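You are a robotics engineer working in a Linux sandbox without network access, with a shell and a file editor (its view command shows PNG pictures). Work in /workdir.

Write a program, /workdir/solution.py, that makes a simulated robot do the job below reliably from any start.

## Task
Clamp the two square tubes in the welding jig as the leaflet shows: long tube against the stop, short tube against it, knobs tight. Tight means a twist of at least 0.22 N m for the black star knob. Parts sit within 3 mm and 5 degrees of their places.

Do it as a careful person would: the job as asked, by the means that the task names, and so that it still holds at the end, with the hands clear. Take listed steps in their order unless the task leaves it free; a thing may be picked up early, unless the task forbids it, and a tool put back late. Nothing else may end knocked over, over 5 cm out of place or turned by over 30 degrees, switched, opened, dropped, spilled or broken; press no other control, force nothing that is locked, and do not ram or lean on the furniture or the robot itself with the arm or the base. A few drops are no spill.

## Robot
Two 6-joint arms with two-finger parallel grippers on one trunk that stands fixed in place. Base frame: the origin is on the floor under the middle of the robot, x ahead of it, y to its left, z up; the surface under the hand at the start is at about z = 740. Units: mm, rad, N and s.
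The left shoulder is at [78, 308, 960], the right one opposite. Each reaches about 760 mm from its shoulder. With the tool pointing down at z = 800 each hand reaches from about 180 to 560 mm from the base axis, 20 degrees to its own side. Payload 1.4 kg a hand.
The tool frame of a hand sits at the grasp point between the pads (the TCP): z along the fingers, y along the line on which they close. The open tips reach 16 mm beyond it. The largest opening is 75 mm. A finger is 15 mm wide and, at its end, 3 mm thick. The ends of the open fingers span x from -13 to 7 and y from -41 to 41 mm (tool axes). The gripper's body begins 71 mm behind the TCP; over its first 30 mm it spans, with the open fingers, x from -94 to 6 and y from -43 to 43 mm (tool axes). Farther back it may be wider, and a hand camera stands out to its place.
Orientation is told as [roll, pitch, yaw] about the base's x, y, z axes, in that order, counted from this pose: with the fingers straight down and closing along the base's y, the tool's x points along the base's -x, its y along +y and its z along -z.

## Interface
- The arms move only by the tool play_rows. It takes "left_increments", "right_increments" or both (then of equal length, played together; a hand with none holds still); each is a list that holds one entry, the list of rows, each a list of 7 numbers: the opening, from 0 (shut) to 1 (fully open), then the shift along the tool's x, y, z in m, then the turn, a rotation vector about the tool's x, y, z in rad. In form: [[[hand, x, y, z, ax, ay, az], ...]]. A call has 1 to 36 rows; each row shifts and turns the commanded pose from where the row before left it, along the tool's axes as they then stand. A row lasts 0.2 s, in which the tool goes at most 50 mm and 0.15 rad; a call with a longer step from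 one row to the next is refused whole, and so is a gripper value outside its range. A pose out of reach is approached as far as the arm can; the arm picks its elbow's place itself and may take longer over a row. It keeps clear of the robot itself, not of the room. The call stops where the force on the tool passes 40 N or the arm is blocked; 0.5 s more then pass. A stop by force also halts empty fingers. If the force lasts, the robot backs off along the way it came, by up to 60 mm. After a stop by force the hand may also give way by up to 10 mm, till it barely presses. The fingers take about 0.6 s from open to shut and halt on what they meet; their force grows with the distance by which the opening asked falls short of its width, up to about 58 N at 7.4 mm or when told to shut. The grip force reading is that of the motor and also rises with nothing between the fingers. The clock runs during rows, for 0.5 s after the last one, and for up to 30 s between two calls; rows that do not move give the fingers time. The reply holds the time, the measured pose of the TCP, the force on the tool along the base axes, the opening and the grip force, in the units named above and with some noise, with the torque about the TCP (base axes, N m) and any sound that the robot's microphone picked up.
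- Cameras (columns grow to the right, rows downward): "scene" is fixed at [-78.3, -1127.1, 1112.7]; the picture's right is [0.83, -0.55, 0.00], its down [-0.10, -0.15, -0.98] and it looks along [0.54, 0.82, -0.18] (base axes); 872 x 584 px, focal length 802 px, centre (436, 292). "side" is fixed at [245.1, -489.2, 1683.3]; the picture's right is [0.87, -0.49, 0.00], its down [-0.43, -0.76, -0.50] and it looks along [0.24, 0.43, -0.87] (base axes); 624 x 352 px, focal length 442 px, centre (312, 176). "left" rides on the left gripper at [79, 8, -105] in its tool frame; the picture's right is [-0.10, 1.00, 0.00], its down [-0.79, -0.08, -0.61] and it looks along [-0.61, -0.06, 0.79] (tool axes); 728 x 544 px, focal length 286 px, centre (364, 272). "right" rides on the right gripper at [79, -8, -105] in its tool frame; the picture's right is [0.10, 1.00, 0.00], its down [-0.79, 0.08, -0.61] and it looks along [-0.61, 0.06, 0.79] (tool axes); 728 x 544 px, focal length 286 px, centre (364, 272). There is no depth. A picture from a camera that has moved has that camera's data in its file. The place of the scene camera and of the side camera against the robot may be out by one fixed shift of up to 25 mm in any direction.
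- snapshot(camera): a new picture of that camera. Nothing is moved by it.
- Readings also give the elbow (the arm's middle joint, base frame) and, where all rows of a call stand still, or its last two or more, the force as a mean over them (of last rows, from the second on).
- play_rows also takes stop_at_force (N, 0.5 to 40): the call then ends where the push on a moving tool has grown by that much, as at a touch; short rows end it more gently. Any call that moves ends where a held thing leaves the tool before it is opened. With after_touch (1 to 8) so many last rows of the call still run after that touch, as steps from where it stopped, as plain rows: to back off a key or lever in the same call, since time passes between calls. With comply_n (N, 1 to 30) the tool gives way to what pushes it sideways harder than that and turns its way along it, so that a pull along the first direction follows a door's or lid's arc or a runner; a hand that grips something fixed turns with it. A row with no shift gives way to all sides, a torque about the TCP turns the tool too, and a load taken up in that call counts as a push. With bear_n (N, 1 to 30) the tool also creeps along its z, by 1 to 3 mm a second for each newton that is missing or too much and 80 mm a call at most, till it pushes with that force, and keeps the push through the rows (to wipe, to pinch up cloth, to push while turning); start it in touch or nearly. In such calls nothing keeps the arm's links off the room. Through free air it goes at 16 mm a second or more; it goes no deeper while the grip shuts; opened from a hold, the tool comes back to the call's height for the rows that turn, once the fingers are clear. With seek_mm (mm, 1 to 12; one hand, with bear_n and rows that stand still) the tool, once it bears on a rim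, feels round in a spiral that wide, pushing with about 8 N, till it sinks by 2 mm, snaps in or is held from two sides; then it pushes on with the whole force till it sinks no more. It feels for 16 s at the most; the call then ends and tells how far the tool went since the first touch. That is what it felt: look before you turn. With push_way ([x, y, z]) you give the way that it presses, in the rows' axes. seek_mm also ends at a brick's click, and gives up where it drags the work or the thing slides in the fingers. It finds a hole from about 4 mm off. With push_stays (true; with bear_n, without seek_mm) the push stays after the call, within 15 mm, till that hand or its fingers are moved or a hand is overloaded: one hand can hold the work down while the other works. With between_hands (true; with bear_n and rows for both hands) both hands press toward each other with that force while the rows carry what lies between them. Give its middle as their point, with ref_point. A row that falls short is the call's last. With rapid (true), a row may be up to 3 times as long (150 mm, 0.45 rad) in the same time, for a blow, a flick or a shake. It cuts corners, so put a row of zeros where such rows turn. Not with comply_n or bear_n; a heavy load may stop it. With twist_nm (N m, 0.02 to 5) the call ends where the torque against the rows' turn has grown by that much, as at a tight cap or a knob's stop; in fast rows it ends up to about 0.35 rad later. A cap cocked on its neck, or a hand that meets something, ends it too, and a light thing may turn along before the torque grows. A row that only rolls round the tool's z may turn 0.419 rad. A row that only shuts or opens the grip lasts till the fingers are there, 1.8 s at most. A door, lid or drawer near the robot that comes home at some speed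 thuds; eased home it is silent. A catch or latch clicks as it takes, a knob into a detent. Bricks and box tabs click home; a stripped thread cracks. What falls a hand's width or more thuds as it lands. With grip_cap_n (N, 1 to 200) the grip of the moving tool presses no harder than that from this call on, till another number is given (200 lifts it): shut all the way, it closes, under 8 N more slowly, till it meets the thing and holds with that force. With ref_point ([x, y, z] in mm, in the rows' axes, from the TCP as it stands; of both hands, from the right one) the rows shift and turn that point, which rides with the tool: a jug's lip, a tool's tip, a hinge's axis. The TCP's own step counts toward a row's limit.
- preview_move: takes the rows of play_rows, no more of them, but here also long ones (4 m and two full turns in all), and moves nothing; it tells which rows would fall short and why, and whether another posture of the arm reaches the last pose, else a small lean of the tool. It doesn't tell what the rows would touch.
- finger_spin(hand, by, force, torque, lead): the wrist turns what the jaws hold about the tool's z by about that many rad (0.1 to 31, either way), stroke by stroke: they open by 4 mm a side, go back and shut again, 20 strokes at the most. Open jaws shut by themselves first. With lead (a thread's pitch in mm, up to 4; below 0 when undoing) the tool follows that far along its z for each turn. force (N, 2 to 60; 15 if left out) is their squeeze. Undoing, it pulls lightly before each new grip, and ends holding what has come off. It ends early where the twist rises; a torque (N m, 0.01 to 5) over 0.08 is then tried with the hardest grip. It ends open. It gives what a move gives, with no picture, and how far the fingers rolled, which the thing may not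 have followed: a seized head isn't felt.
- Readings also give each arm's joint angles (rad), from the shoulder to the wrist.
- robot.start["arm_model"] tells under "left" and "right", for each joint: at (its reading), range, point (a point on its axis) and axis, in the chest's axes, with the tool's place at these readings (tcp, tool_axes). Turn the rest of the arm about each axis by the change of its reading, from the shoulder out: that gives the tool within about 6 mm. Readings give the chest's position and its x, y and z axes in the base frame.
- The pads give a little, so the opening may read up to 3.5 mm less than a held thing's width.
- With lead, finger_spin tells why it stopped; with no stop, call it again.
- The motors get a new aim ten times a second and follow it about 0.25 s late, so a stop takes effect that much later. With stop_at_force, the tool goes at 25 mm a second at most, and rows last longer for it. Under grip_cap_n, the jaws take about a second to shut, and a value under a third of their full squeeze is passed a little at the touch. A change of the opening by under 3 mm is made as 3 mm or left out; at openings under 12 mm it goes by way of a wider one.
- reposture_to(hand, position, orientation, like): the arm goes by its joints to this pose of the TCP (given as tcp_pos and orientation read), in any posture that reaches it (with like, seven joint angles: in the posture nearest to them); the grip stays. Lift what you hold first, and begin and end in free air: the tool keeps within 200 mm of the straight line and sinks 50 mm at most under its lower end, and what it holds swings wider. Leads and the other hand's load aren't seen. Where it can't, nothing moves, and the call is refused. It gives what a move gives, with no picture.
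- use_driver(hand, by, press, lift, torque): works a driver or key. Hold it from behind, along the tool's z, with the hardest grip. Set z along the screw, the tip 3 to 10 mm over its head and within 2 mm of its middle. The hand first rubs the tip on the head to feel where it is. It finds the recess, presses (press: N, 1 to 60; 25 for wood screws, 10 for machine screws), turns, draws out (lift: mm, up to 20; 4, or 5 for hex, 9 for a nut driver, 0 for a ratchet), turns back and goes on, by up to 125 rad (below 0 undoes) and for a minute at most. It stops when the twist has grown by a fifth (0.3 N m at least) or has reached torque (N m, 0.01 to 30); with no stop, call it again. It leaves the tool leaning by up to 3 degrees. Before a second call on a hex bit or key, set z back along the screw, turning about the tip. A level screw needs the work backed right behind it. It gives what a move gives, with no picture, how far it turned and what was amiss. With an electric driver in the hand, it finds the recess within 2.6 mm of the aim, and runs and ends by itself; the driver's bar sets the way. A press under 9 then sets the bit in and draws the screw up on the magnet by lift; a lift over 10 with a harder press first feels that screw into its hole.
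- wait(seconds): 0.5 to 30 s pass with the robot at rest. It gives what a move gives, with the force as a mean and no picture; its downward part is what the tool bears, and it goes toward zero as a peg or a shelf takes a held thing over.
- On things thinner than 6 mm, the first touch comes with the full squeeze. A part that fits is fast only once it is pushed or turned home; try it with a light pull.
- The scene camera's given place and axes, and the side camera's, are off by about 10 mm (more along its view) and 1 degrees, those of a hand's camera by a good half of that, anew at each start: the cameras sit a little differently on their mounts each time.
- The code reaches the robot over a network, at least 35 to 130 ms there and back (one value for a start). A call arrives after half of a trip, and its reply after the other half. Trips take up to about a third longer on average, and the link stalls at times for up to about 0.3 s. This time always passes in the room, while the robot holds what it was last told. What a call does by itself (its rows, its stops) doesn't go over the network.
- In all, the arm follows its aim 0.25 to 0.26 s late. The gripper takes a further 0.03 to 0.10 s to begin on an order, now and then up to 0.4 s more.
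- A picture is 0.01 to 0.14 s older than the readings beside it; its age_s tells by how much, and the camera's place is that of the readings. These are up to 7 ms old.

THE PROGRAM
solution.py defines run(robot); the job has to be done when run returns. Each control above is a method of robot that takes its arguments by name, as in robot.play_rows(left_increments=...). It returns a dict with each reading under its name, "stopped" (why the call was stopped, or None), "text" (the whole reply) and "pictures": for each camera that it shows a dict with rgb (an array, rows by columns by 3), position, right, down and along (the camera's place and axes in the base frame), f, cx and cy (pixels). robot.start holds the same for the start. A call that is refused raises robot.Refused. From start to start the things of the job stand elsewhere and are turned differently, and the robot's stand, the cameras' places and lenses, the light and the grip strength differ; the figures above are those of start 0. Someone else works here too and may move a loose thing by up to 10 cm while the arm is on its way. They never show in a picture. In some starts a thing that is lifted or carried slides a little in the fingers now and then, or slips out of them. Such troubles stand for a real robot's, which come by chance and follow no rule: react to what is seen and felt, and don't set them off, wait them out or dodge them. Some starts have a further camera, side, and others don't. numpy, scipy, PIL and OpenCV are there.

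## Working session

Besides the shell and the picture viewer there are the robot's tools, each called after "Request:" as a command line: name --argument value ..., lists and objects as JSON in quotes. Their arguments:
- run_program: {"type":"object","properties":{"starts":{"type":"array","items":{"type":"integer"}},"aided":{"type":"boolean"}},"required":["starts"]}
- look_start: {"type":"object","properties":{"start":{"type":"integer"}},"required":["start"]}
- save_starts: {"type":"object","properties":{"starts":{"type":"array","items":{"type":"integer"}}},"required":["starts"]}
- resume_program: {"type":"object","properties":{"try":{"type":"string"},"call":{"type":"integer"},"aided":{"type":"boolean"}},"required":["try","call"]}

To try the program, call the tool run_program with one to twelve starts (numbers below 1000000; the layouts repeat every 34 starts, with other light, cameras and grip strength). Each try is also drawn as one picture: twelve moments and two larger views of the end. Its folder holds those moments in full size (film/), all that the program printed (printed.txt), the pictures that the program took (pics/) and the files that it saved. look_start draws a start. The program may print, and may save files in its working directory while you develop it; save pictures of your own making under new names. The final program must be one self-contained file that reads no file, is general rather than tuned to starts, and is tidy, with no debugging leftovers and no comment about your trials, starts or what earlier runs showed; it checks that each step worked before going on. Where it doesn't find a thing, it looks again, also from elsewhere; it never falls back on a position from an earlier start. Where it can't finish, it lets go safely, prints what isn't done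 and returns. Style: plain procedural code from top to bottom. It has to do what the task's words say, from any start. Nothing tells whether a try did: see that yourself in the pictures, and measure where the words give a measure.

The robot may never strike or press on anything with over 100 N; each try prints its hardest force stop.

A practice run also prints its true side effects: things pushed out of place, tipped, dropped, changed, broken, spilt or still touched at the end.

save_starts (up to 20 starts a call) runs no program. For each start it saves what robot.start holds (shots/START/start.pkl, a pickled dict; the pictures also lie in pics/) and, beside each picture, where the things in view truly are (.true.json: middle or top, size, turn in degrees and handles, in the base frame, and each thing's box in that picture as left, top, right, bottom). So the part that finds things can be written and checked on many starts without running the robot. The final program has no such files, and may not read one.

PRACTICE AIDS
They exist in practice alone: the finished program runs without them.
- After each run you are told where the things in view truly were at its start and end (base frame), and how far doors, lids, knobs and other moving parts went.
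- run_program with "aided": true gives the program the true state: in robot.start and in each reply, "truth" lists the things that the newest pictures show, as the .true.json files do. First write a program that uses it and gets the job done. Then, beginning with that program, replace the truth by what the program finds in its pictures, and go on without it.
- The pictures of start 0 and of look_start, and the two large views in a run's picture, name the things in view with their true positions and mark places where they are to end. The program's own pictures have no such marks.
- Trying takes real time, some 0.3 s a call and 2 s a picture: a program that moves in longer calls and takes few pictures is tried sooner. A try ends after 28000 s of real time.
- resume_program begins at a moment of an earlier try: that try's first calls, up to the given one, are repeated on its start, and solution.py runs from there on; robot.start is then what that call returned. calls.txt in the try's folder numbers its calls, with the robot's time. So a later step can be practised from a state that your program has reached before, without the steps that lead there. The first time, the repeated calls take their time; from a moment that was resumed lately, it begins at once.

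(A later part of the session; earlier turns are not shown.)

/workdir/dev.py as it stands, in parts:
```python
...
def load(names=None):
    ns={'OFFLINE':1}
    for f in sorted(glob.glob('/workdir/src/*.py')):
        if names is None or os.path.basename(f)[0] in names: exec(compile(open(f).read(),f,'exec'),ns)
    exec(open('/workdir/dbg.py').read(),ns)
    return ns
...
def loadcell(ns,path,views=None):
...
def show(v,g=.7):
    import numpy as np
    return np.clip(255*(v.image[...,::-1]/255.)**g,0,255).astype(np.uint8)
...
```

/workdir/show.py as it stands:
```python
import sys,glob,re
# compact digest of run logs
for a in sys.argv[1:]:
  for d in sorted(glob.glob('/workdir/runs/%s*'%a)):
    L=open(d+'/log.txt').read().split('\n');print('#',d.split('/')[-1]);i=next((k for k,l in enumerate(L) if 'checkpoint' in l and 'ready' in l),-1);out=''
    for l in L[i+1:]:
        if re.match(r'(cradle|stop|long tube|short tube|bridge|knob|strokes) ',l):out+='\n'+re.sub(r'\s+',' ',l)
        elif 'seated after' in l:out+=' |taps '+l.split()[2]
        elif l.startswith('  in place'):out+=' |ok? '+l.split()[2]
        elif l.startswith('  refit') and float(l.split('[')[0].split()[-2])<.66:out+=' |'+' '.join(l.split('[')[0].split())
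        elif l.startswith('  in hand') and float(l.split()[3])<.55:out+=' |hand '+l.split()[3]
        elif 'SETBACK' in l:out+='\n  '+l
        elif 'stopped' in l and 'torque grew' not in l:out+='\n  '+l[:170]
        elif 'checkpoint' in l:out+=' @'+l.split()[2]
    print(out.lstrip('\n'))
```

```bash
cd /workdir && python3 show.py 026_start23 026_start7 026_start21 | cut -c1-170; grep -h checkpoint runs/026*/log.txt | awk '{print $11}' | sort -n | tail -1
```

```text
# 026_start23
cradle left 0.84 direct 38 tilt [-8.18 -0.15] [-144.96 389.18 -10.64] 0.23 |taps 1 |ok? 0.79 @125
cradle left 1.47 direct 38 tilt [-27.8 0.12] [-20.04 299.05 -7.54] 0.23 |taps 7 |ok? 0.79 @176
cradle left 0.76 direct 38 tilt [-7.83 0.23] [-20.22 219.31 -7.54] 0.28 |taps 1 |ok? 0.9 @196
cradle left 7.37 VIA 22 tilt [-48.32 0.88] [222.73 299.57 -10.04] 0.94
    stopped: stopped in row 4 (left hand): the held thing left the tool; the commanded pose is now the measured one []
  SETBACK the cradle slipped out of the fingers @204 |refit stop 0.21 560
cradle left inf direct 38 tilt [0. 0.] [214.04 262.78 -14.95] 89.9
  SETBACK the cradle lies where no grip takes it to its place @212
cradle left inf direct 38 tilt [0. 0.] [213.77 262.87 -14.99] 90.0
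  SETBACK the cradle lies where no grip takes it to its place @220
cradle left inf direct 38 tilt [0. 0.] [213.74 262.8 -14.96] 89.67
  SETBACK the cradle lies where no grip takes it to its place @228
cradle left inf direct 38 tilt [0. 0.] [213.68 263.34 -14.9 ] 89.59
  SETBACK the cradle lies where no grip takes it to its place @236
cradle left inf direct 38 tilt [0. 0.] [213.49 263.6 -14.95] 89.98
  SETBACK the cradle lies where no grip takes it to its place @244
cradle left inf direct 38 tilt [0. 0.] [213.67 263.41 -14.91] 90.1
  SETBACK the cradle lies where no grip takes it to its place @252
cradle left inf direct 38 tilt [0. 0.] [213.86 262.7 -14.93] 89.56
  SETBACK the cradle lies where no grip takes it to its place @260
cradle left inf direct 38 tilt [0. 0.] [214.17 263.04 -14.83] 90.17
  SETBACK the cradle lies where no grip takes it to its place @268
cradle left inf direct 38 tilt [0. 0.] [213.58 263.84 -14.77] 90.38
  SETBACK the cradle lies where no grip takes it to its place @276
# 026_start7
cradle left 1.38 direct 38 tilt [-31.56 0.05] [ 42.63 386.46 -10.94] 0.44 |taps 10 |ok? 0.86 @172
cradle left 2.58 direct 38 tilt [-48.12 -0.34] [-20.65 220.25 -7.86] 0.36 |taps 4 |ok? 0.8 @208
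cradle left 2.25 direct 22 tilt [-27.99 0.08] [-20.67 300. -7.86] 0.08 |taps 5 |ok? 0.91 @249
cradle left 1.95 direct 22 tilt [-3.96 0.44] [-198.02 335.14 -10.26] 0.44 |taps 1 |ok? 0.91 @269
stop left 0.49 direct 23 tilt [-19.76 0.25] [ 59.87 260.04 -7.86] 0.35 |taps 4 |ok? 0.85 @306
long tube right 5.69 direct 25 tilt [-36.04 6. ] [ 91.08 -287.82 4.45] 0.46 |taps 1 |ok? 0.77 @335
short tube right 1.69 direct 25 tilt [-17.81 0.59] [ 17.94 -301.48 4.59] 0.62 |taps 1 |ok? 0.85 @363
bridge right 1.68 direct 22.0 tilt [-19.96 -0.02] [ -47.41 -299.65 -8.17] 0.04 |taps 1 |ok? 0.92 @385
knob right 1.2 direct 31.5 tilt [-24.39 -0.24] [-222.87 -343.76 -25.92] 0.45 |hand 0.28 |hand 0.29 |hand 0.32 |hand 0.33 |hand 0.35
  SETBACK the knob doesn't go into its place @522
knob right 0.77 direct 31.5 tilt [-20.4 0.31] [-119.37 -1.91 -23.71] 0.51 |hand 0.35 |hand 0.31 |hand 0.32 |hand 0.32 |hand 0.31 |hand 0.32 |taps 14
strokes left 1.33 300.0 480.0 tilt [-16. 0.] [-2.89 0. 27.45] |ok? 0.71 @706
knob right 7.47 VIA 35.4 tilt [ 1.99 -9.99] [-195.2 -279.13 -9.31] 89.98 @721
knob right 1.31 direct 35.4 tilt [31.29 -0.3 ] [-156.67 -129.13 -15.15] 67.29 |refit knob 0.63 127
  SETBACK the knob doesn't go into its place @873
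knob right 0.57 direct 31.5 tilt [-16.43 0.98] [-121.03 16.27 -24.16] 1.07 |refit knob 0.62 142 |taps 14
strokes right 1.14 240.0 420.0 tilt [-20. 0.] [-3.33 0. 27.24] |ok? 0.73 @1062
# 026_start21
cradle left 0.7 direct 38 tilt [-0.45 0.1 ] [-20.15 219.48 -8.24] 0.46 |taps 1 |ok? 0.86 @125
cradle left 0.79 direct 38 tilt [-11.91 -0.39] [ -7.18 423.22 -11.16] 0.4 |taps 1 |ok? 0.88 @145
cradle left 0.64 direct 38 tilt [-3.98 -0.02] [-19.2 298.86 -8.24] 0.03 |taps 1 |ok? 0.91 @165
cradle left 2.12 direct 22 tilt [-32.03 -0.47] [132.49 363.05 -10.89] 0.47 |taps 1 |ok? 0.91 @186
stop left 0.31 direct 23 tilt [-11.79 0.05] [ 59.98 259.34 -8.24] 0.22 |taps 1 |ok? 0.96 @207
long tube right 2.85 direct 25 tilt [-47.57 5.34] [ 156.5 -289.3 -1.94] 8.14 |hand 0.0 |hand 0.0 |hand 0.0 |hand 0.0 |hand 0.0 |hand 0.0 |hand 0.0 |hand 0.0 |hand 0.0 |ha
  SETBACK the long tube doesn't go into its place |hand 0.0 @344
long tube right 2.81 direct 25 tilt [-54.87 -0.59] [ 71.45 -287.52 14.54] 178.95 |refit long tube 0.53 109
  SETBACK the long tube is no longer where it was @346
long tube right 3.22 direct 25 tilt [-48. 1.13] [ 78.01 -265.92 4.45] 1.13 |taps 1 |ok? 0.91 @381
short tube left 2.47 direct 25 tilt [-29.71 -0.62] [ 16.07 -295.79 4.62] 0.68
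  SETBACK the short tube has shifted in the fingers @399
short tube left 2.03 direct 25 tilt [-1.89 -0.12] [-40.47 -0.89 0.64] 145.89 |taps 1 |ok? 0.83 @428
bridge left 1.46 direct 22.0 tilt [-24.11 -0.08] [ -49.09 -296.61 -8.05] 0.14 |taps 1 |ok? 0.9 @450
knob left 1.11 direct 31.5 tilt [-36.03 -0.11] [-124.83 -401.44 -8.19] 0.11 |taps 1
strokes left 0.82 280.0 460.0 tilt [-4. 0.] [-1.49 0. 27.91] |ok? 0.78 @558
knob left 7.21 VIA 35.4 tilt [10.22 -9.41] [-173.81 -264.92 -16.45] 65.99 @573
knob left 1.32 direct 35.4 tilt [32.01 0.09] [-59.03 235.08 2.64] 68.01 |refit knob 0.57 127 |taps 1
strokes left 0.84 290.0 470.0 tilt [-8. 0.] [-1.96 0. 27.79] |ok? 0.78 @678
418
```

```bash
cd /workdir && grep -h "flaws" runs/026*/log.txt | cut -c1-200; awk '/^knob right 1.2 /,/SETBACK/' runs/026_start7/log.txt | grep -v "stage" | head -50 | cut -c1-130
```

```text
flaws 0.81 [-49.13 -10.57   2.91] [-0.33 -0.83 -2.16  0.07  0.33 -4.94 -0.59  2.28  0.05  0.04  0.3   0.84 -0.11 -0.02 -0.02 -0.01 -0.02 -0.06] [-1.07 -0.76 -2.12] [ 0.08  0.3  -0.07]
flaws 0.63 [12.03  7.72 -2.  ] [ 0.17 -0.88 -1.42  0.1   0.37  0.78 -0.68  1.31  0.05  0.03  0.39  0.46 -0.06 -0.01 -0.02 -0.   -0.02 -0.05] [ 4.29  8.11 -8.25] [ 0.64 -0.58 -0.29]
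flaws 0.55 [-36.31  25.91  -1.7 ] [ 0.06 -1.23 -3.09  0.36  0.17 -0.28 -0.5   3.25  0.04  0.04  0.28  0.71 -0.09 -0.02  0.   -0.   -0.04 -0.05] [6.25 1.24 6.43] [ 0.27 -0.15 -0.18]
flaws 0.64 [ 14.54 -33.12  -4.87] [-0.32 -0.87  2.56  0.35  0.12  5.05 -1.26 -2.03  0.04 -0.01  0.02  0.89 -0.1  -0.04 -0.   -0.05 -0.04 -0.04] [-2.13 -2.79  6.39] [-0.24  0.21  0.16]
flaws 0.87 [-27.95 -46.57   4.84] [ 0.14 -0.84  1.68  1.41 -0.81 -5.97  0.26 -2.06  0.    0.03  0.16  1.04 -0.09  0.    0.   -0.01 -0.04 -0.05] [11.61 -2.15 -2.23] [-0.19 -0.02  0.13]
flaws 0.66 [  6.1  -23.48  -2.1 ] [-0.13 -1.27 -0.06  0.93 -0.04  2.    1.98 -0.3   0.03  0.02  0.34  0.73 -0.12 -0.02 -0.01 -0.01 -0.04 -0.05] [-0.44 -6.47 -3.99] [0.   0.13 0.21]
flaws 0.77 [-9.82 30.15 -0.26] [ 0.58 -1.17 -0.74  1.11  0.08  2.44 -1.2   1.14  0.03  0.04  0.29  0.89 -0.12 -0.03 -0.01  0.01 -0.03 -0.05] [2.72 3.43 6.57] [-0.55 -0.11 -0.16]
flaws 0.64 [-8.14 21.2  -0.45] [-0.51 -0.75 -2.2  -0.07  0.59 -3.16  1.27  2.54  0.05  0.03  0.27  0.66 -0.13 -0.02 -0.02 -0.01 -0.02 -0.05] [-4.61 -4.78  2.95] [ 0.03 -0.16  0.04]
flaws 0.58 [  5.9  -19.38   0.73] [ 0.15 -1.11  3.16  0.17  0.85 -1.22 -1.74 -3.05  0.05  0.01  0.28  0.67 -0.11 -0.03 -0.01 -0.01 -0.02 -0.04] [-0.18  4.05  5.24] [ 0.7  -0.18 -0.  ]
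flaws 0.5 [ -7.14 -15.32  -1.86] [-0.03 -0.21  1.43 -0.34 -0.28  0.55 -0.1  -1.42  0.05  0.05  0.32  0.69 -0.07 -0.01  0.01 -0.02 -0.02 -0.05] [ 5.34 -0.54 -9.42] [ 0.48 -0.26  0.08]
flaws 0.62 [-35.8   41.52  -0.2 ] [ 0.06 -0.66 -5.2   0.43 -0.27  0.65  0.4   5.38  0.04  0.04  0.31  0.84 -0.1  -0.03 -0.02  0.01 -0.03 -0.04] [-7.5   3.97 10.57] [ 0.12  0.06 -0.32]
flaws 0.83 [  2.79 -25.97  -3.73] [ 0.04 -1.1   1.58  0.76 -0.11  3.02  0.11 -1.45  0.03 -0.01  0.36  0.79 -0.13 -0.01  0.01  0.01 -0.03 -0.05] [-0.58  2.08  5.23] [-0.24  0.28 -0.01]
flaws 0.46 [ -3.59 -25.69  -1.01] [-0.4  -0.78 -0.32  0.26 -0.65 -1.8   1.53 -0.56  0.04  0.03  0.31  0.54 -0.07 -0.02 -0.01 -0.01 -0.05 -0.04] [-3.36 -0.16 10.05] [ 0.55 -0.57  0.03]
flaws 0.67 [24.35  0.77 -1.3 ] [-0.08 -1.19 -2.5   0.81  0.26  1.92  0.31  2.45  0.04  0.01  0.35  0.66 -0.08 -0.03  0.02 -0.01 -0.03 -0.05] [-5.05 -2.57  6.53] [ 0.19 -0.3  -0.03]
flaws 0.87 [ 25.92 -10.61   2.4 ] [ 0.05 -1.05  2.37  1.13  0.06  0.82  1.12 -2.78  0.02  0.03  0.34  0.9  -0.05 -0.01  0.   -0.02 -0.06 -0.06] [-3.   -2.61  6.14] [-0.16 -0.07  0.2 ]
flaws 0.59 [-2.29 19.35  0.42] [-0.15 -0.79 -3.1   0.27  0.02 -2.33  0.75  3.24  0.05  0.01  0.36  0.81 -0.1  -0.01 -0.02 -0.01 -0.05 -0.05] [-2.76 -8.91  6.01] [0.15 0.2  0.14]
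flaws 0.7 [-12.31  -3.51   0.47] [ 0.04 -1.62 -1.65  0.87  0.23 -1.23  1.77  0.97  0.04  0.04  0.26  0.83 -0.06 -0.02 -0.   -0.02 -0.05 -0.04] [-2.   -2.07 -4.75] [0.51 0.41 0.03]
flaws 0.69 [ 3.08  1.86 -1.39] [ 0.12 -0.81  1.48  0.09  0.14  0.36 -2.51 -1.17  0.05  0.03  0.33  0.57 -0.05 -0.02 -0.   -0.02 -0.07 -0.06] [-4.33  1.03  2.28] [-0.47  0.46  0.01]
flaws 0.95 [-56.38   9.46   3.18] [-0.36 -0.08 -5.09 -0.08 -0.28 -4.46 -0.07  5.16  0.05  0.01  0.29  0.65 -0.08 -0.04 -0.01 -0.04 -0.05 -0.04] [-6.75 -2.29 -5.33] [-0.06  0.31 -0.12]
flaws 0.83 [ 16.28 -12.19  -1.77] [-0.04 -1.04 -0.64  0.66  0.14  2.57 -0.25  0.95  0.03  0.04  0.22  0.64 -0.1  -0.03  0.01 -0.01 -0.01 -0.04] [ 0.06 -0.94  6.52] [ 0.26 -0.31 -0.01]
knob right 1.2 direct 31.5 tilt [-24.39  -0.24] [-222.87 -343.76  -25.92] 0.45
  refit knob 0.78 139 [-0.2   1.1  -0.06  0.13 -0.35 -0.01]
  at grip [ 1.33  1.24  0.13  0.27 -0.27  0.05] [ 0.9 -1.4  0.6] slant 0.0
  closed [ 0.84  1.03 -0.2   0.28 -0.17  0.01] 33.8 [ 0.4 -0.2  2.8] 53.9
  in hand None 0.74 111 [-2.31 -0.13 -1.27  0.26  0.16  0.06] width 33.8
  plate 0.93 115 [-0.18  0.22 -0.27 -0.    0.01  0.  ]
  in hand None 0.73 112 [-0.21  0.01  0.36  0.18  0.02  0.02] width 33.8
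  plate 0.9 121 [ 0.12 -0.07 -0.42  0.02  0.01 -0.07]
  in hand 54.1 0.28 112 [-1.96  0.11 -5.12  0.1  -0.56 -0.14] width 33.8
  touch off [-0.71 -0.63  8.02 -0.12 -0.16  0.07]
  in hand None 0.74 111 [-0.04 -0.03  0.09  0.06 -0.42 -0.03] width 33.8
  plate 0.91 110 [-0.23  0.38 -0.59  0.    0.01  0.02]
  in hand None 0.73 115 [-0.03 -0.01  0.14 -0.05 -0.25 -0.13] width 33.8
  plate 0.91 121 [-0.51  0.49 -0.54  0.01  0.    0.01]
  in hand 53.97 0.29 116 [-2.02  0.02 -5.27  0.03 -0.36 -0.33] width 33.8
  touch off [-0.55 -0.57  7.93 -0.1  -0.23  0.36]
  in hand None 0.75 113 [ 0.03 -0.02 -0.11 -0.1  -0.32 -0.05] width 33.8
  plate 0.91 109 [-0.32  0.17 -0.61 -0.    0.01 -0.02]
  in hand 53.89 0.72 116 [-0.66  0.03  1.11 -0.12  0.1  -0.15] width 33.8
  touch off [ 0.87  3.5  14.28  0.63 -0.69  0.32]
  in hand None 0.73 113 [ 0.21 -0.02 -0.36 -0.06 -0.11 -0.03] width 33.8
  plate 0.91 122 [-0.09  0.23 -0.67 -0.02 -0.   -0.01]
  in hand None 0.75 111 [ 0.25  0.01 -0.33  0.05 -0.32  0.01] width 33.8
  plate 0.91 121 [ 0.19 -0.22 -0.69  0.02  0.01 -0.08]
  in hand None 0.73 111 [ 0.09 -0.01 -0.11  0.06 -0.32  0.14] width 33.8
  plate 0.91 120 [-0.09  0.37 -0.8  -0.01  0.01 -0.03]
  in hand None 0.72 111 [-0.01  0.02  0.1  -0.    0.01  0.09] width 33.8
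  plate 0.9 122 [-0.79  1.01 -0.31  0.02  0.02  0.01]
  in hand 54.22 0.32 111 [-0.66  0.02 -5.56 -0.05  1.2  -0.08] width 33.8
  touch off [-0.38 -0.24  7.73 -0.04 -0.15 -0.12]
  in hand None 0.73 111 [ 0.14 -0.01 -0.14  0.12 -0.59  0.11] width 33.8
  plate 0.91 110 [-0.31  0.22 -0.79 -0.02 -0.    0.01]
  in hand None 0.74 115 [-0.09  0.01  0.18 -0.11 -0.05 -0.02] width 33.8
  plate 0.91 127 [-0.37  0.35 -0.43 -0.03  0.01  0.04]
  in hand 54.05 0.33 113 [-0.99  0.03 -5.58 -0.05  1.84 -0.05] width 33.8
  touch off [-0.33 -0.25  7.76 -0.   -0.42 -0.16]
  in hand None 0.74 116 [-0.    0.02  0.02  0.02 -0.18  0.1 ] width 33.8
  plate 0.91 122 [ 0.45 -0.09 -0.66  0.01  0.02 -0.05]
  in hand None 0.74 111 [ 0.03 -0.   -0.13  0.13 -0.03  0.08] width 33.8
  plate 0.91 110 [-0.21  0.23 -0.32 -0.    0.01  0.01]
  in hand 54.18 0.72 114 [-0.57  0.04  0.98  0.04  0.05  0.01] width 33.8
  touch off [ 2.35  2.11 14.13 -0.04 -0.39 -0.13]
  in hand None 0.74 115 [ 0.28  0.01 -0.51 -0.03 -0.17  0.03] width 33.8
  plate 0.91 117 [-0.85  0.88 -0.64 -0.01  0.    0.03]
  in hand 53.85 0.74 115 [ 0.1  -0.02 -0.14  0.    0.1   0.05] width 33.8
  touch off [-0.8   1.01 13.5   0.5  -0.51  0.04]
  in hand None 0.73 116 [ 0.05 -0.03 -0.06 -0.09 -0.24  0.02] width 33.8
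  plate 0.91 121 [-0.75  1.26 -0.91  0.04  0.02  0.03]
  in hand None 0.73 114 [ 0.03  0.02 -0.07 -0.01  0.    0.09] width 33.8
  plate 0.92 118 [-0.6   0.88 -0.58  0.02  0.02 -0.01]
```

```bash
cd /workdir && awk '/^knob right 1.2 /,/SETBACK/' runs/026_start7/log.txt | sed -n 5,52p | grep stage | cut -c1-130; echo; for s in 10 12 14 16 18 19 20 21; do echo "# $s"; awk '/^knob /{k=1} /^strokes/{k=0} k&&/stage |seated/' runs/026_start$s/log.txt | grep -B4 seated | awk '{printf "%s ", ($1=="stage")? $2":"$0 : $0"\n"}' | sed -E 's/ +stage [-0-9.]+ \[ *[-0-9.]+ +[-0-9.]+ +([-0-9.]+)[^]]*\] \[[^]]*\]/\1/g'; done
```

```text
    stage -7.0 [-0.08 -0.89 10.15  0.04 -0.18 -0.1 ] [-0.3 -0.7  1.4]
    stage -2.25 [ 0.23 -1.24 10.04  0.11 -0.11  0.12] [ 0.  -0.8  2.9]
    stage -7.0 [-0.44  0.19 10.09 -0.1  -0.08  0.2 ] [-0.7 -1.   1.6]
    stage -2.25 [-0.41  0.25  9.78 -0.12 -0.08  0.15] [-2.4 -2.5  2.3]
    stage -7.0 [ 0.09 -0.1  10.15 -0.23  0.16  0.23] [-1.  -0.5  2. ]
    stage -2.25 [ 0.28 -0.67 10.02 -0.17 -0.05  0.19] [ 0.  -0.1  2.6]
    stage -7.0 [ 1.12  2.12 16.75  0.45 -0.56  0.03] [-0.1  0.6  4.4]
    stage -7.0 [ 1.43  0.37  9.62  0.04 -0.44 -0.08] [-0.1 -0.4  0.9]
    stage -2.25 [ 1.61  0.53  9.3   0.04 -0.42 -0.03] [ 1.  -0.1  3.2]
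    stage -7.0 [ 0.15  0.55  9.71 -0.04 -0.23 -0.02] [ 0.1 -0.6  0.5]
    stage -2.25 [ 0.36  0.2   9.52  0.12 -0.17 -0.06] [-0.9 -1.3  3.3]
    stage -7.0 [ 0.28 -0.68 10.03 -0.11 -0.1  -0.15] [-1.  -0.7  1.9]
    stage -2.25 [ 0.33 -0.88  9.86 -0.06 -0.17  0.01] [ 0.4 -0.6  2.9]
    stage -7.0 [ 0.56  0.99 10.33 -0.02 -0.17 -0.09] [-1.2 -1.   3. ]
    stage -2.25 [ 0.24  1.18 10.24  0.   -0.18  0.02] [0.5 0.4 5.5]
    stage -7.0 [-0.66 -0.71  9.68 -0.34  0.12  0.03] [-0.5 -0.2  0.8]
    stage -2.25 [-0.67 -0.61  9.38 -0.34  0.12  0.03] [-1.1 -1.4  3.4]
    stage -7.0 [ 1.57 -0.92 10.26  0.01 -0.36 -0.14] [0.1 0.  1.5]
    stage -2.25 [ 1.64 -1.04 10.26 -0.06 -0.42 -0.17] [-1.5 -1.2  3.5]

# 10
-7.0:9.51 -2.25:7.24 2.5:6.86   seated after 1 6.86
 -7.0:9.16 -2.25:8.29   seated after 1 8.29
 # 12
-7.0:10.36 -2.25:7.44 2.5:7.06   seated after 1 7.06
 -7.0:7.06 -2.25:6.47 2.5:6.06   seated after 1 6.06
 # 14
-7.0:7.56 -2.25:7.51 2.5:7.21   seated after 1 7.21
 -7.0:11.42 -2.25:7. 2.5:6.5   seated after 1 6.5
 # 16
-7.0:8.71 -2.25:5.49 2.5:5.45   seated after 1 5.45
 -7.0:7.53 -2.25:7.42 2.5:7.16   seated after 1 7.16
 # 18
-7.0:8.72 -2.25:6.82 2.5:6.62   seated after 1 6.62
 -7.0:10.65 -2.25:6.74 2.5:6.54   seated after 1 6.54
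 # 19
-7.0:8.32 -2.25:8.02   seated after 1 8.02
 --
 -7.0:14.45 -7.0:14.97 -7.0:10.45 -2.25:7.86   seated after 5 7.86
 # 20
-7.0:7.67 -2.25:7.27 2.5:6.77   seated after 1 6.77
 -7.0:7.47 -2.25:7.08 2.5:6.86   seated after 1 6.86
 # 21
-7.0:8.19 -2.25:7.99   seated after 1 7.99
 --
 == checkpoint 573 stage t 1042.2 604.8 views 110 MB 414 cpu 71.17
 -7.0:7.04 -2.25:7.04 2.5:6.83   seated after 1 6.83
 
```

```bash
cd /workdir && awk '/^long tube right 2.85/,/^bridge/' runs/026_start21/log.txt | cut -c1-140 | (head -24; echo ...; tail -52); grep checkpoint runs/026_start21/log.txt | sed -n 6,11p
```

```text
long tube right 2.85 direct 25 tilt [-47.57   5.34] [ 156.5  -289.3    -1.94] 8.14
  refit long tube 0.86 111 [-15.14 -10.76  -0.8   -0.95  -0.83  -0.16]
  at grip [-0.05  1.16  0.43  0.1  -0.12  0.16] [ 2.1  0.3 -0.6] slant 0.0
  closed [ 0.12  0.87 -0.2   0.03 -0.27  0.21] 25.0 [0.5 0.  0.7] 56.2
  in hand None 0.0 0 [-0. -0. -0.  0.  0. -0.] width 25.0
  plate 0.92 8 [ 0.87 -0.    0.42 -0.01 -0.03  0.01]
    stage -9.0 [ 3.89  5.65 23.09  2.48 -1.42  0.9 ] [-0.2 -1.6  0.8]
  in hand None 0.0 0 [ 0. -0.  0. -0. -0.  0.] width 25.0
  plate 0.96 3 [ 0.06 -0.    0.02 -0.   -0.    0.  ]
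    stage -9.0 [ 3.2   3.52 24.11  1.54 -1.    0.38] [-1.  -0.5  2.2]
  in hand None 0.0 0 [-0.  0. -0. -0. -0. -0.] width 25.0
  plate 0.96 5 [ 0.42 -0.    0.19 -0.01 -0.02  0.01]
    stage -9.0 [ 3.36  3.72 23.2   1.49 -1.12  0.19] [-0.1 -0.7  0.9]
  in hand None 0.0 0 [ 0.  0.  0.  0. -0.  0.] width 25.0
  plate 0.96 6 [ 0.18 -0.    0.09 -0.   -0.01  0.  ]
    stage -9.0 [ 3.76  3.6  22.94  1.3  -0.95  0.23] [0.  0.  3.5]
  in hand None 0.0 0 [ 0.  0.  0. -0. -0. -0.] width 25.0
  plate 0.95 5 [ 0.49 -0.    0.23 -0.01 -0.02  0.01]
    stage -9.0 [ 2.52  3.02 22.64  1.09 -0.79  0.14] [-2.5 -1.6  2.7]
  in hand None 0.0 0 [ 0.  0.  0. -0.  0.  0.] width 25.0
  plate 0.96 6 [-0.09  0.   -0.04  0.    0.   -0.01]
    stage -9.0 [ 3.03  3.58 23.18  1.17 -0.98  0.03] [0.1 0.2 2.6]
  in hand None 0.0 0 [-0. -0. -0. -0.  0.  0.] width 25.0
  plate 0.95 5 [-0.51  0.   -0.24  0.01  0.02 -0.02]
...
== checkpoint 207 stop t 348.3 78.0 views 66 MB 414 cpu 49.92
== checkpoint 344 stage t 351.8 537.7 views 88 MB 414 cpu 56.44
== checkpoint 346 stage t 351.8 539.1 views 89 MB 414 cpu 57.09
== checkpoint 381 long tube t 351.8 599.2 views 96 MB 414 cpu 61.12
== checkpoint 399 stage t 634.1 604.8 views 98 MB 414 cpu 62.29
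== checkpoint 428 short tube t 682.7 604.8 views 101 MB 414 cpu 63.45
```

```bash
cd /workdir && awk '/^long tube right 2.85/,/^bridge/' runs/026_start21/log.txt | cut -c1-140 | tail -62 | grep -v "^  plate"; cat > t36.py <<'E'
from dev import *
ns=load();globals().update(ns)
c=loadcell(ns,f'runs/{sys.argv[1]}/cell.pkl');ix=eval(sys.argv[2]);ims=[cv2.resize(show(c.views[i]),None,fx=.68,fy=.68,interpolation=cv2.INTER_AREA) for i in ix];ims+=[ims[0]*0]*(-len(ims)%3)
cv2.imwrite('o.png',np.vstack([np.hstack(ims[i:i+3]) for i in range(0,len(ims),3)]))
E
python3 t36.py 026_start21 "[66,67,88,96,97,98]"
```

```text
    stage -9.0 [ 4.3   4.97 24.08  1.14 -1.16  0.21] [-1.  -1.8  0. ]
SETBACK the long tube doesn't go into its place
  in hand None 0.0 0 [ 0.  0. -0. -0. -0.  0.] width 25.0
    stage -3.0 [ 4.26  5.74  9.65  0.79 -0.69 -0.18] [-0.5 -0.6  1.7]
== checkpoint 344 stage t 351.8 537.7 views 88 MB 414 cpu 56.44
long tube right 2.81 direct 25 tilt [-54.87  -0.59] [  71.45 -287.52   14.54] 178.95
  refit long tube 0.53 109 [ 2.04 -4.1  -0.07  1.65 -0.2   0.04]
SETBACK the long tube is no longer where it was
== checkpoint 346 stage t 351.8 539.1 views 89 MB 414 cpu 57.09
  refit board 0.77 287 [-0.18  0.96 -0.04  0.07  0.03 -0.09]
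  refit short tube 0.83 514 [-0.02  0.18 -0.95  0.22 -0.35  0.03]
   cand long tube False [  81.45 -265.02] score 0.86 686 tint 1.07 [  78.01 -265.92    2.53] 1.13
long tube right 3.22 direct 25 tilt [-48.     1.13] [  78.01 -265.92    4.45] 1.13
  refit long tube 0.86 189 [-0.15  0.17 -1.02 -0.06 -0.45 -0.08]
  at grip [-1.05 -0.41 -1.45  0.06  0.18 -0.2 ] [-0.8 -0.7 -0.1] slant 0.0
  closed [-0.27 -0.21 -1.7   0.16 -0.13 -0.25] 25.0 [ 0.5 -0.7  0.1] 56.5
  in hand None 0.81 116 [-0.65 -0.07  0.57  0.02 -0.26 -0.71] width 25.0
    stage -9.0 [-0.12 -1.04  7.8  -0.1   0.07 -0.01] [-0.6 -0.4 -2. ]
    stage -4.8 [-1.   -2.16  0.96 -0.34  0.21 -0.16] [-2.  -1.6 -3. ]
    stage -0.6 [-0.18 -0.33  0.21  0.02 -0.06  0.05] [-0.8  0.  -1.8]
    stage 3.6 [-0.31  1.04 -0.01  0.18 -0.11  0.05] [-2.  -1.6 -0.9]
    stage 7.8 [-0.21  1.95 -0.57  0.35  0.03  0.11] [-3.8 -2.6  0.5]
  seated after 1 -0.57
shove right 1.82 [ 0.49  0.09 -0.87] [-0.17  0.98  0.  ]
  shoved [ 1.72  3.15  0.93 -1.96  0.14 -0.69] [-1.2 -2.8  1. ]
  in place 0.91 204 [ 0.77  2.04 -0.74  0.39  0.9   0.  ] 6.21
== checkpoint 381 long tube t 351.8 599.2 views 96 MB 414 cpu 61.12
short tube left 2.47 direct 25 tilt [-29.71  -0.62] [  16.07 -295.79    4.62] 0.68
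  refit short tube 0.9 120 [ 0.25  0.97 -0.81  0.32 -0.11  0.18]
  at grip [ 1.38  0.31  0.81 -0.11 -0.23  0.08] [ 0.4  0.4 -0.2] slant 0.0
  closed [ 0.87  0.02  1.28 -0.11 -0.04  0.08] 24.6 [ 1.9 -1.3  0.2] 56.6
  in hand None 0.83 114 [ 1.3  -0.06  2.82 -0.03 34.13  0.28] width 24.6
SETBACK the short tube has shifted in the fingers
    stage 5.0 [-2.49  1.86 -7.83  0.34  0.59  0.18] [-0.4  0.2 -1.4]
    stage 9.97 [ -2.45   1.16 -12.88   0.42   0.95   0.01] [ 0.2 -0.1 -1.2]
    stage 14.94 [ -2.3    0.88 -16.56   0.27   0.71  -0.19] [ 0.7 -0.6 -2. ]
    stage 19.91 [  0.71   0.59 -19.36  -0.01   0.11   0.43] [-0.1 -0.1 -0.1]
    stage 24.87 [  3.26   0.39 -20.95  -0.02  -0.6    0.56] [-0.8 -0.2  1.5]
    stage 29.84 [  7.09  -0.21 -23.43  -0.12  -1.37   0.59] [-0.2  0.7  2.7]
== checkpoint 399 stage t 634.1 604.8 views 98 MB 414 cpu 62.29
short tube left 2.03 direct 25 tilt [-1.89 -0.12] [-40.47  -0.89   0.64] 145.89
  refit short tube 0.67 76 [15.19  0.23  0.   -0.5  -0.23 -1.03]
  at grip [ 0.91 -1.08  2.73 -0.22 -0.19  0.01] [-1.5 -0.6  3.2] slant 0.0
  closed [ 1.31 -0.28  2.62 -0.1  -0.2   0.01] 24.6 [-1.4  0.9  2.9] 56.2
  in hand None 0.74 87 [  8.9    0.68  11.52  -0.98 -35.06   0.16] width 24.6
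    stage -9.0 [ 0.52 -0.46  9.08 -0.02 -0.24 -0.05] [-1.   0.7 -1.2]
    stage -4.8 [-0.28 -0.04  6.09 -0.03 -0.25 -0.05] [ 0.9 -0.1 -1.2]
    stage -0.6 [ 0.53 -0.24  0.3  -0.03 -0.35 -0.06] [ 0.2  0.3 -1.7]
    stage 3.6 [ 0.53 -0.44 -3.21 -0.03 -0.35 -0.06] [-0.4  0.6 -2. ]
    stage 7.8 [ 1.02 -0.43 -4.52 -0.03 -0.36 -0.06] [0.7 1.2 1.1]
    stage 12.0 [ 1.12 -0.23 -5.41 -0.04 -0.41 -0.05] [ 0.5 -0.1  2.1]
  seated after 1 -5.41
shove left 1.04 [ 0.  0. -1.] [ 1. -0.  0.]
  shoved [1.37 0.21 0.66 0.61 2.71 0.03] [-4.   0.1  3.2]
  in place 0.83 124 [ 0.97 -0.24 -0.52  1.27 -1.54  0.94] 7.14
== checkpoint 428 short tube t 682.7 604.8 views 101 MB 414 cpu 63.45
bridge left 1.46 direct 22.0 tilt [-24.11  -0.08] [ -49.09 -296.61   -8.05] 0.14
```

View /workdir/o.png

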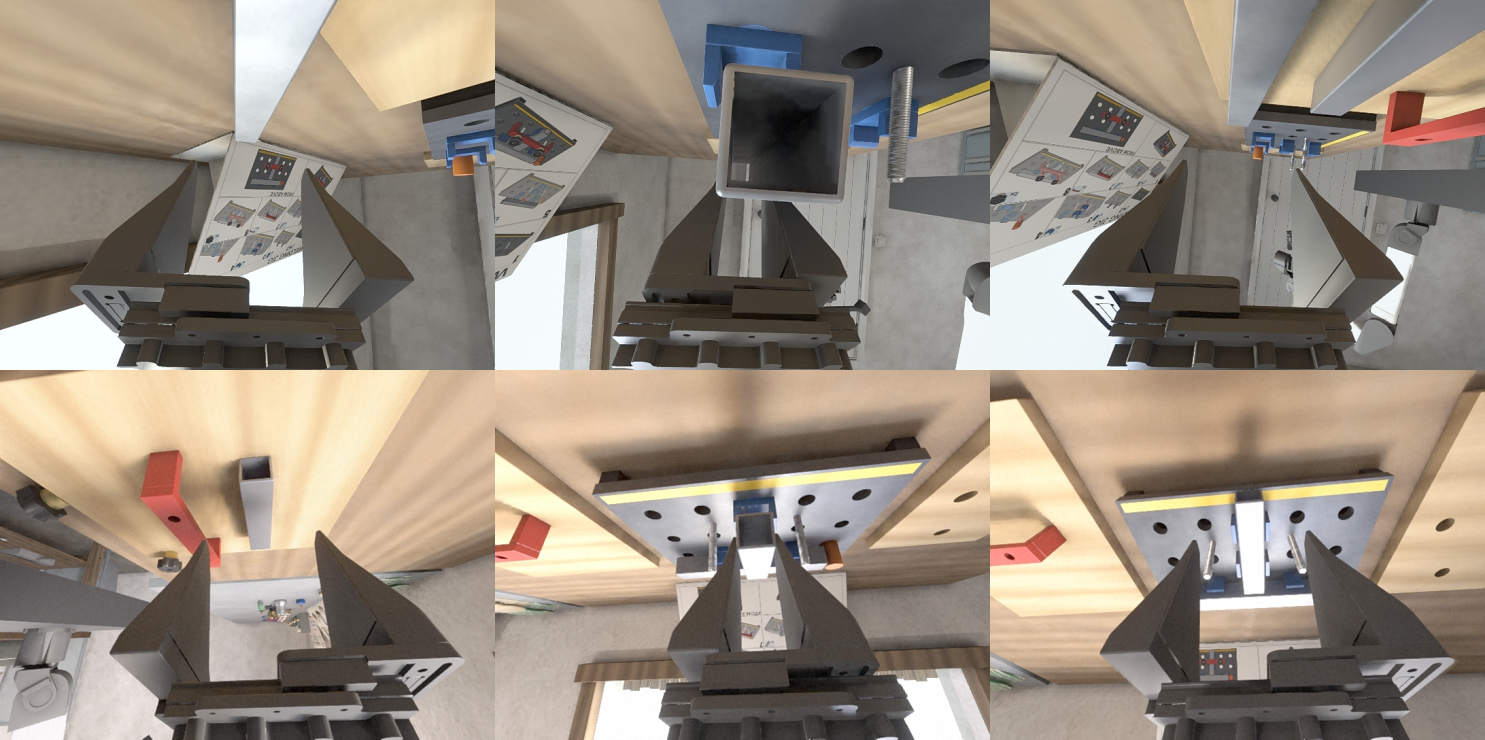

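```bash
cd /workdir && for s in 10 16 18; do echo "# $s"; grep -B9 -A7 "SETBACK" runs/026_start$s/log.txt | grep -v "^  plate" | cut -c1-150; done
```

```text
# 10
    stage 7.8 [-0.59  0.27 -0.68  0.1  -0.08  0.03] [-0.2 -0.7  3.4]
  seated after 1 -0.68
  in place 0.91 151 [ 0.1  -0.04 -0.96  0.19 -0.08 -0.08] 6.23
== checkpoint 166 cradle t 294.8 86.2 views 60 MB 405 cpu 48.2
cradle left 2.73 direct 38 tilt [-15.43   0.03] [-202.82  312.16  -10.78] 0.57
  refit cradle 0.85 205 [ 0.56  1.87  0.1  -0.15 -0.23 -0.1 ]
  at grip [-0.22 -0.04  0.92 -0.02  0.01 -0.01] [ 0.7  0.3 -0.2] slant 0.0
  closed [-0.31  0.24  0.74 -0.15  0.08  0.14] 0.0 [ 0.6 -0.1  0. ] 28.8
SETBACK the cradle was not gripped as meant
== checkpoint 173 stage t 306.9 86.2 views 61 MB 405 cpu 48.58
   cand cradle False [-175.    401.57] score 0.91 782 tint 0.92 [-181.72  398.56  -14.72] 90.13
cradle left 3.55 direct 38 tilt [30.13  0.04] [-184.    401.84  -14.94] 90.13
  refit cradle 0.92 173 [-0.65 -0.45  0.    0.39  0.16 -0.01]
  at grip [-0.56  0.83  0.37 -0.    0.51  0.  ] [-0.4 -0.4  0. ] slant 0.0
  closed [ 0.42  1.32 -0.15  0.03  0.24  0.08] 37.4 [-0.5 -0.2  1.9] 56.9
  in hand None 0.93 151 [ 0.17 -0.35  0.4   0.13  0.66 -0.2 ] width 37.4
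--
  seated after 1 -0.67
  in place 0.93 56 [ 0.11  0.04 -0.13  0.26  0.26  0.25] 7.1
== checkpoint 249 stop t 429.8 86.2 views 75 MB 405 cpu 60.03
long tube right 3.12 direct 25 tilt [-46.28  -8.56] [ 128.48 -275.25    0.27] 11.07
  refit long tube 0.9 194 [ 1.18  0.76 -0.5   0.49 -0.48 -0.01]
  at grip [-0.52  1.42  0.06  0.16 -0.1   0.06] [ 0.   0.  -0.8] slant 0.0
  closed [-0.21  1.34 -0.27  0.35  0.19  0.13] 24.8 [-1.1 -0.3 -0.7] 56.5
  in hand None 0.26 32 [-0.21  0.02  0.32  0.38 -0.08 -0.27] width 24.8
SETBACK the long tube sits oddly in the fingers
  in hand None 0.46 32 [-0.14  0.05  0.18  0.44  0.32 -0.29] width 24.8
    stage -3.0 [ 1.68  2.54  1.31 -0.16 -0.42  0.15] [-0.9  0.3 -2.4]
    stage 2.0 [ 2.33  2.45 -0.42 -0.08 -0.53  0.28] [-1.6 -0.7 -1.5]
    stage 7.0 [ 2.68  2.53 -0.9  -0.04 -0.4   0.09] [-0.1 -1.3  1.4]
== checkpoint 268 stage t 433.7 467.6 views 78 MB 405 cpu 61.94
long tube right 1.95 direct 25 tilt [-35.96  -0.4 ] [  68.94 -282.1     4.76] 179.59
  refit long tube 0.95 129 [ 1.34  1.34 -0.43  0.23 -0.51 -0.15]
# 16
  in hand 36.05 0.56 142 [ 0.79  0.13  0.93 -0.17  0.65 -0.03] width 24.8
  touch off [ 4.22  2.49 16.73  2.93 -2.33  0.14]
    stage -9.0 [ 3.92  2.13 16.99  2.7  -2.69 -0.09] [-2.8 -2.  -2.9]
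  in hand None 0.69 142 [-0.86 -0.12 -0.86 -0.02 -0.77  0.12] width 24.8
  in hand 36.36 0.44 141 [ 1.72  0.38  1.32 -0.25  1.06 -0.18] width 24.8
  touch off [ 3.33  5.28 18.72  3.42 -2.63 -0.23]
    stage -9.0 [ 3.11  5.74 16.81  3.35 -2.86  0.28] [-0.7 -1.3 -0.4]
  in hand None 0.69 142 [-0.29  0.    0.05  0.09 -0.6  -0.06] width 24.8
SETBACK the long tube has shifted in the fingers
  in hand None 0.7 139 [-0.18 -0.1   0.17 -0.11 -0.23  0.  ] width 24.8
    stage -3.0 [ 4.44  0.96  4.7   0.26 -0.72 -0.27] [-0.2  0.1 -1.8]
    stage 2.0 [ 2.77  1.   -0.9   0.25 -0.38 -0.11] [-0.1 -0.2 -1.8]
    stage 7.0 [ 2.88  1.19 -1.2   0.25 -0.38 -0.11] [-0.2 -1.2  0.1]
== checkpoint 306 stage t 365.3 503.9 views 85 MB 418 cpu 63.84
long tube left 1.08 direct 25 tilt [-5.74  0.37] [-116.45   32.3   -14.61] 0.45
  refit long tube 0.93 137 [ 2.35 10.32  0.43  0.06  0.06  0.1 ]
# 18
  seated after 1 -0.62
  in place 0.95 60 [ 0.08 -0.18  0.01  0.1   0.21 -2.32] 1.62
== checkpoint 224 stop t 363.9 81.6 views 69 MB 407 cpu 51.27
long tube right 3.3 direct 25 tilt [-47.82  -7.18] [ 156.04 -309.2    -2.02] 9.14
  refit long tube 0.86 129 [-2.06 -0.33 -1.37 -0.85  0.71  0.13]
  at grip [-0.11  1.52 -0.83 -0.06  0.02  0.11] [ 0.9  0.7 -0.4] slant 0.0
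  closed [ 0.2   1.44 -1.92  0.1  -0.16  0.12] 24.8 [-0.4 -0.3  0.3] 53.0
  stopped: stopped in row 9 (right hand): the held thing left the tool; the commanded pose is now the measured one []
SETBACK the long tube slipped out of the fingers
== checkpoint 234 stage t 368.5 383.0 views 70 MB 407 cpu 52.24
   cand long tube False [ 129.33 -258.6 ] score 0.86 838 tint 1.28 [ 133.76 -265.89   -1.9 ] 10.06
long tube right 1.92 direct 25 tilt [-39.96  -6.45] [ 133.76 -265.89    1.3 ] 10.06
  refit long tube 0.88 122 [-2.09  1.12 -1.19 -0.95  0.47  0.21]
  at grip [-0.15  1.44 -0.11 -0.03  0.01 -0.01] [ 0.2  0.  -0.2] slant 0.0
  closed [-0.22  1.55 -1.02  0.02  0.12 -0.02] 24.8 [-0.9  0.2  0.9] 53.2
  stopped: stopped in row 5 (right hand): the held thing left the tool; the commanded pose is now the measured one []
SETBACK the long tube slipped out of the fingers
== checkpoint 250 stage t 368.5 409.6 views 75 MB 407 cpu 55.17
  refit short tube 0.89 264 [ 0.33  0.05 -2.22  0.27 -2.42 -0.01]
   cand long tube False [ 102.25 -241.89] score 0.85 785 tint 1.18 [ 118.09 -262.86   -0.09] 11.68
long tube right 1.86 direct 25 tilt [-32.22  -6.81] [ 118.09 -262.86    4.14] 11.68
  refit long tube 0.85 135 [-2.41 -0.51 -0.85 -1.18 -0.14  0.07]
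  at grip [ 0.53  1.24  0.25 -0.24 -0.33  0.13] [ 0.2  0.2 -0.6] slant 0.0
  closed [ 0.27  0.75  0.74 -0.19 -0.22  0.13] 24.8 [-0.2  1.3  0.5] 53.4
```

```bash
cd /workdir && awk '/^long tube/{k++} k==1' runs/026_start16/log.txt | head -36 | cut -c1-150; grep -B1 -A1 "stop t" runs/026_start16/log.txt | head -3;  python3 t36.py 026_start16 "[75,76,77,78,80,83]"
```

```text
long tube right 2.09 direct 25 tilt [-41.81   0.82] [  84.   -307.89    4.55] 0.84
  refit long tube 0.79 136 [-2.94  4.28 -1.39  0.7  -1.98 -0.15]
  at grip [0.51 0.07 1.18 0.15 0.01 0.16] [0.5 0.4 0.5] slant 0.0
  closed [ 0.94  0.34  1.26  0.15 -0.1   0.11] 24.8 [ 0.3 -0.8  0.2] 53.0
  in hand None 0.45 139 [ 0.06  0.52  2.09  0.12  0.27 -0.14] width 24.8
  plate 0.9 113 [ 0.78  0.08 -0.16  0.05 -0.    0.03]
    stage -9.0 [ 3.35  2.9  20.25  1.14 -0.88  0.09] [ 0.2 -0.3  3.1]
  in hand None 0.63 136 [ 2.81  0.26  2.13 -0.28 -2.38 -0.58] width 24.8
  plate 0.89 107 [-0.44  0.55  0.43  0.06  0.03 -0.01]
    stage -9.0 [ 3.79  4.14 18.85  1.34 -0.93  0.34] [ 0.3 -0.4  0.5]
  in hand None 0.6 135 [-0.97 -0.23  0.24  0.15 -1.44  0.27] width 24.8
  plate 0.91 112 [-0.    0.83 -0.39  0.08  0.    0.  ]
  in hand 35.59 0.26 130 [ 2.77 -0.03  2.72 -0.53  0.12 -0.67] width 24.8
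  touch off [ 3.88  5.26 20.01  2.76 -0.84 -0.04]
    stage -9.0 [ 4.41  3.55 19.97  1.15 -1.01  0.01] [ 0.1 -0.3  0. ]
  in hand None 0.56 135 [-0.76  0.01  0.66 -0.02 -1.3  -0.15] width 24.8
  plate 0.91 128 [ 0.08  0.81 -0.44  0.09  0.    0.  ]
  in hand 35.53 0.28 130 [ 2.8   0.37  2.72 -0.37  0.37 -1.08] width 24.8
  touch off [ 4.73  4.97 20.09  2.48 -1.07  0.12]
    stage -9.0 [ 3.69  4.64 20.16  1.51 -0.69  0.24] [-0.2 -0.6  0.8]
  in hand None 0.62 134 [-1.02 -0.09  0.62  0.08 -1.34  0.24] width 24.8
  plate 0.9 134 [-0.18  1.07  0.32  0.05  0.03  0.  ]
    stage -9.0 [ 4.6   4.86 19.36  1.57 -1.    0.08] [0.8 0.1 1. ]
  in hand None 0.56 140 [-1.22  0.08  1.03  0.16 -1.23 -0.27] width 24.8
  plate 0.91 149 [ 0.24  1.   -0.2   0.07 -0.01  0.  ]
  in hand 35.79 0.27 132 [ 2.96  0.35  2.3  -0.29  0.33 -0.82] width 24.8
  touch off [ 4.05  6.65 19.89  2.72 -1.28  0.17]
    stage -9.0 [ 4.55  5.96 18.03  1.64 -1.16  0.18] [2.  0.7 2. ]
  in hand None 0.56 140 [-1.76 -0.03  1.19  0.07 -1.96  0.02] width 24.8
  plate 0.9 168 [ 0.47  1.12 -0.02  0.09  0.01 -0.  ]
  in hand 35.94 0.48 140 [ 1.28  0.    0.58 -0.3   0.24  0.13] width 24.8
  touch off [ 5.63  6.82 16.89  3.32 -0.9   0.14]
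    stage -9.0 [ 2.72  3.22 19.93  1.16 -0.71  0.08] [ 0.9  0.7 -0.2]
  in hand None 0.6 139 [-1.08 -0.03 -0.61 -0.01 -0.81  0.1 ] width 24.8
  plate 0.9 184 [ 0.85  1.52 -0.16  0.1   0.01  0.05]
  in hand 35.8 0.33 133 [ 2.99 -0.31  4.85 -0.1  -0.76  0.48] width 24.8
  in place 0.89 55 [ 0.02  0.04 -1.02 -0.13  0.19 -0.96] 4.36
== checkpoint 205 stop t 361.4 88.1 views 66 MB 418 cpu 54.85
long tube right 2.09 direct 25 tilt [-41.81   0.82] [  84.   -307.89    4.55] 0.84
```

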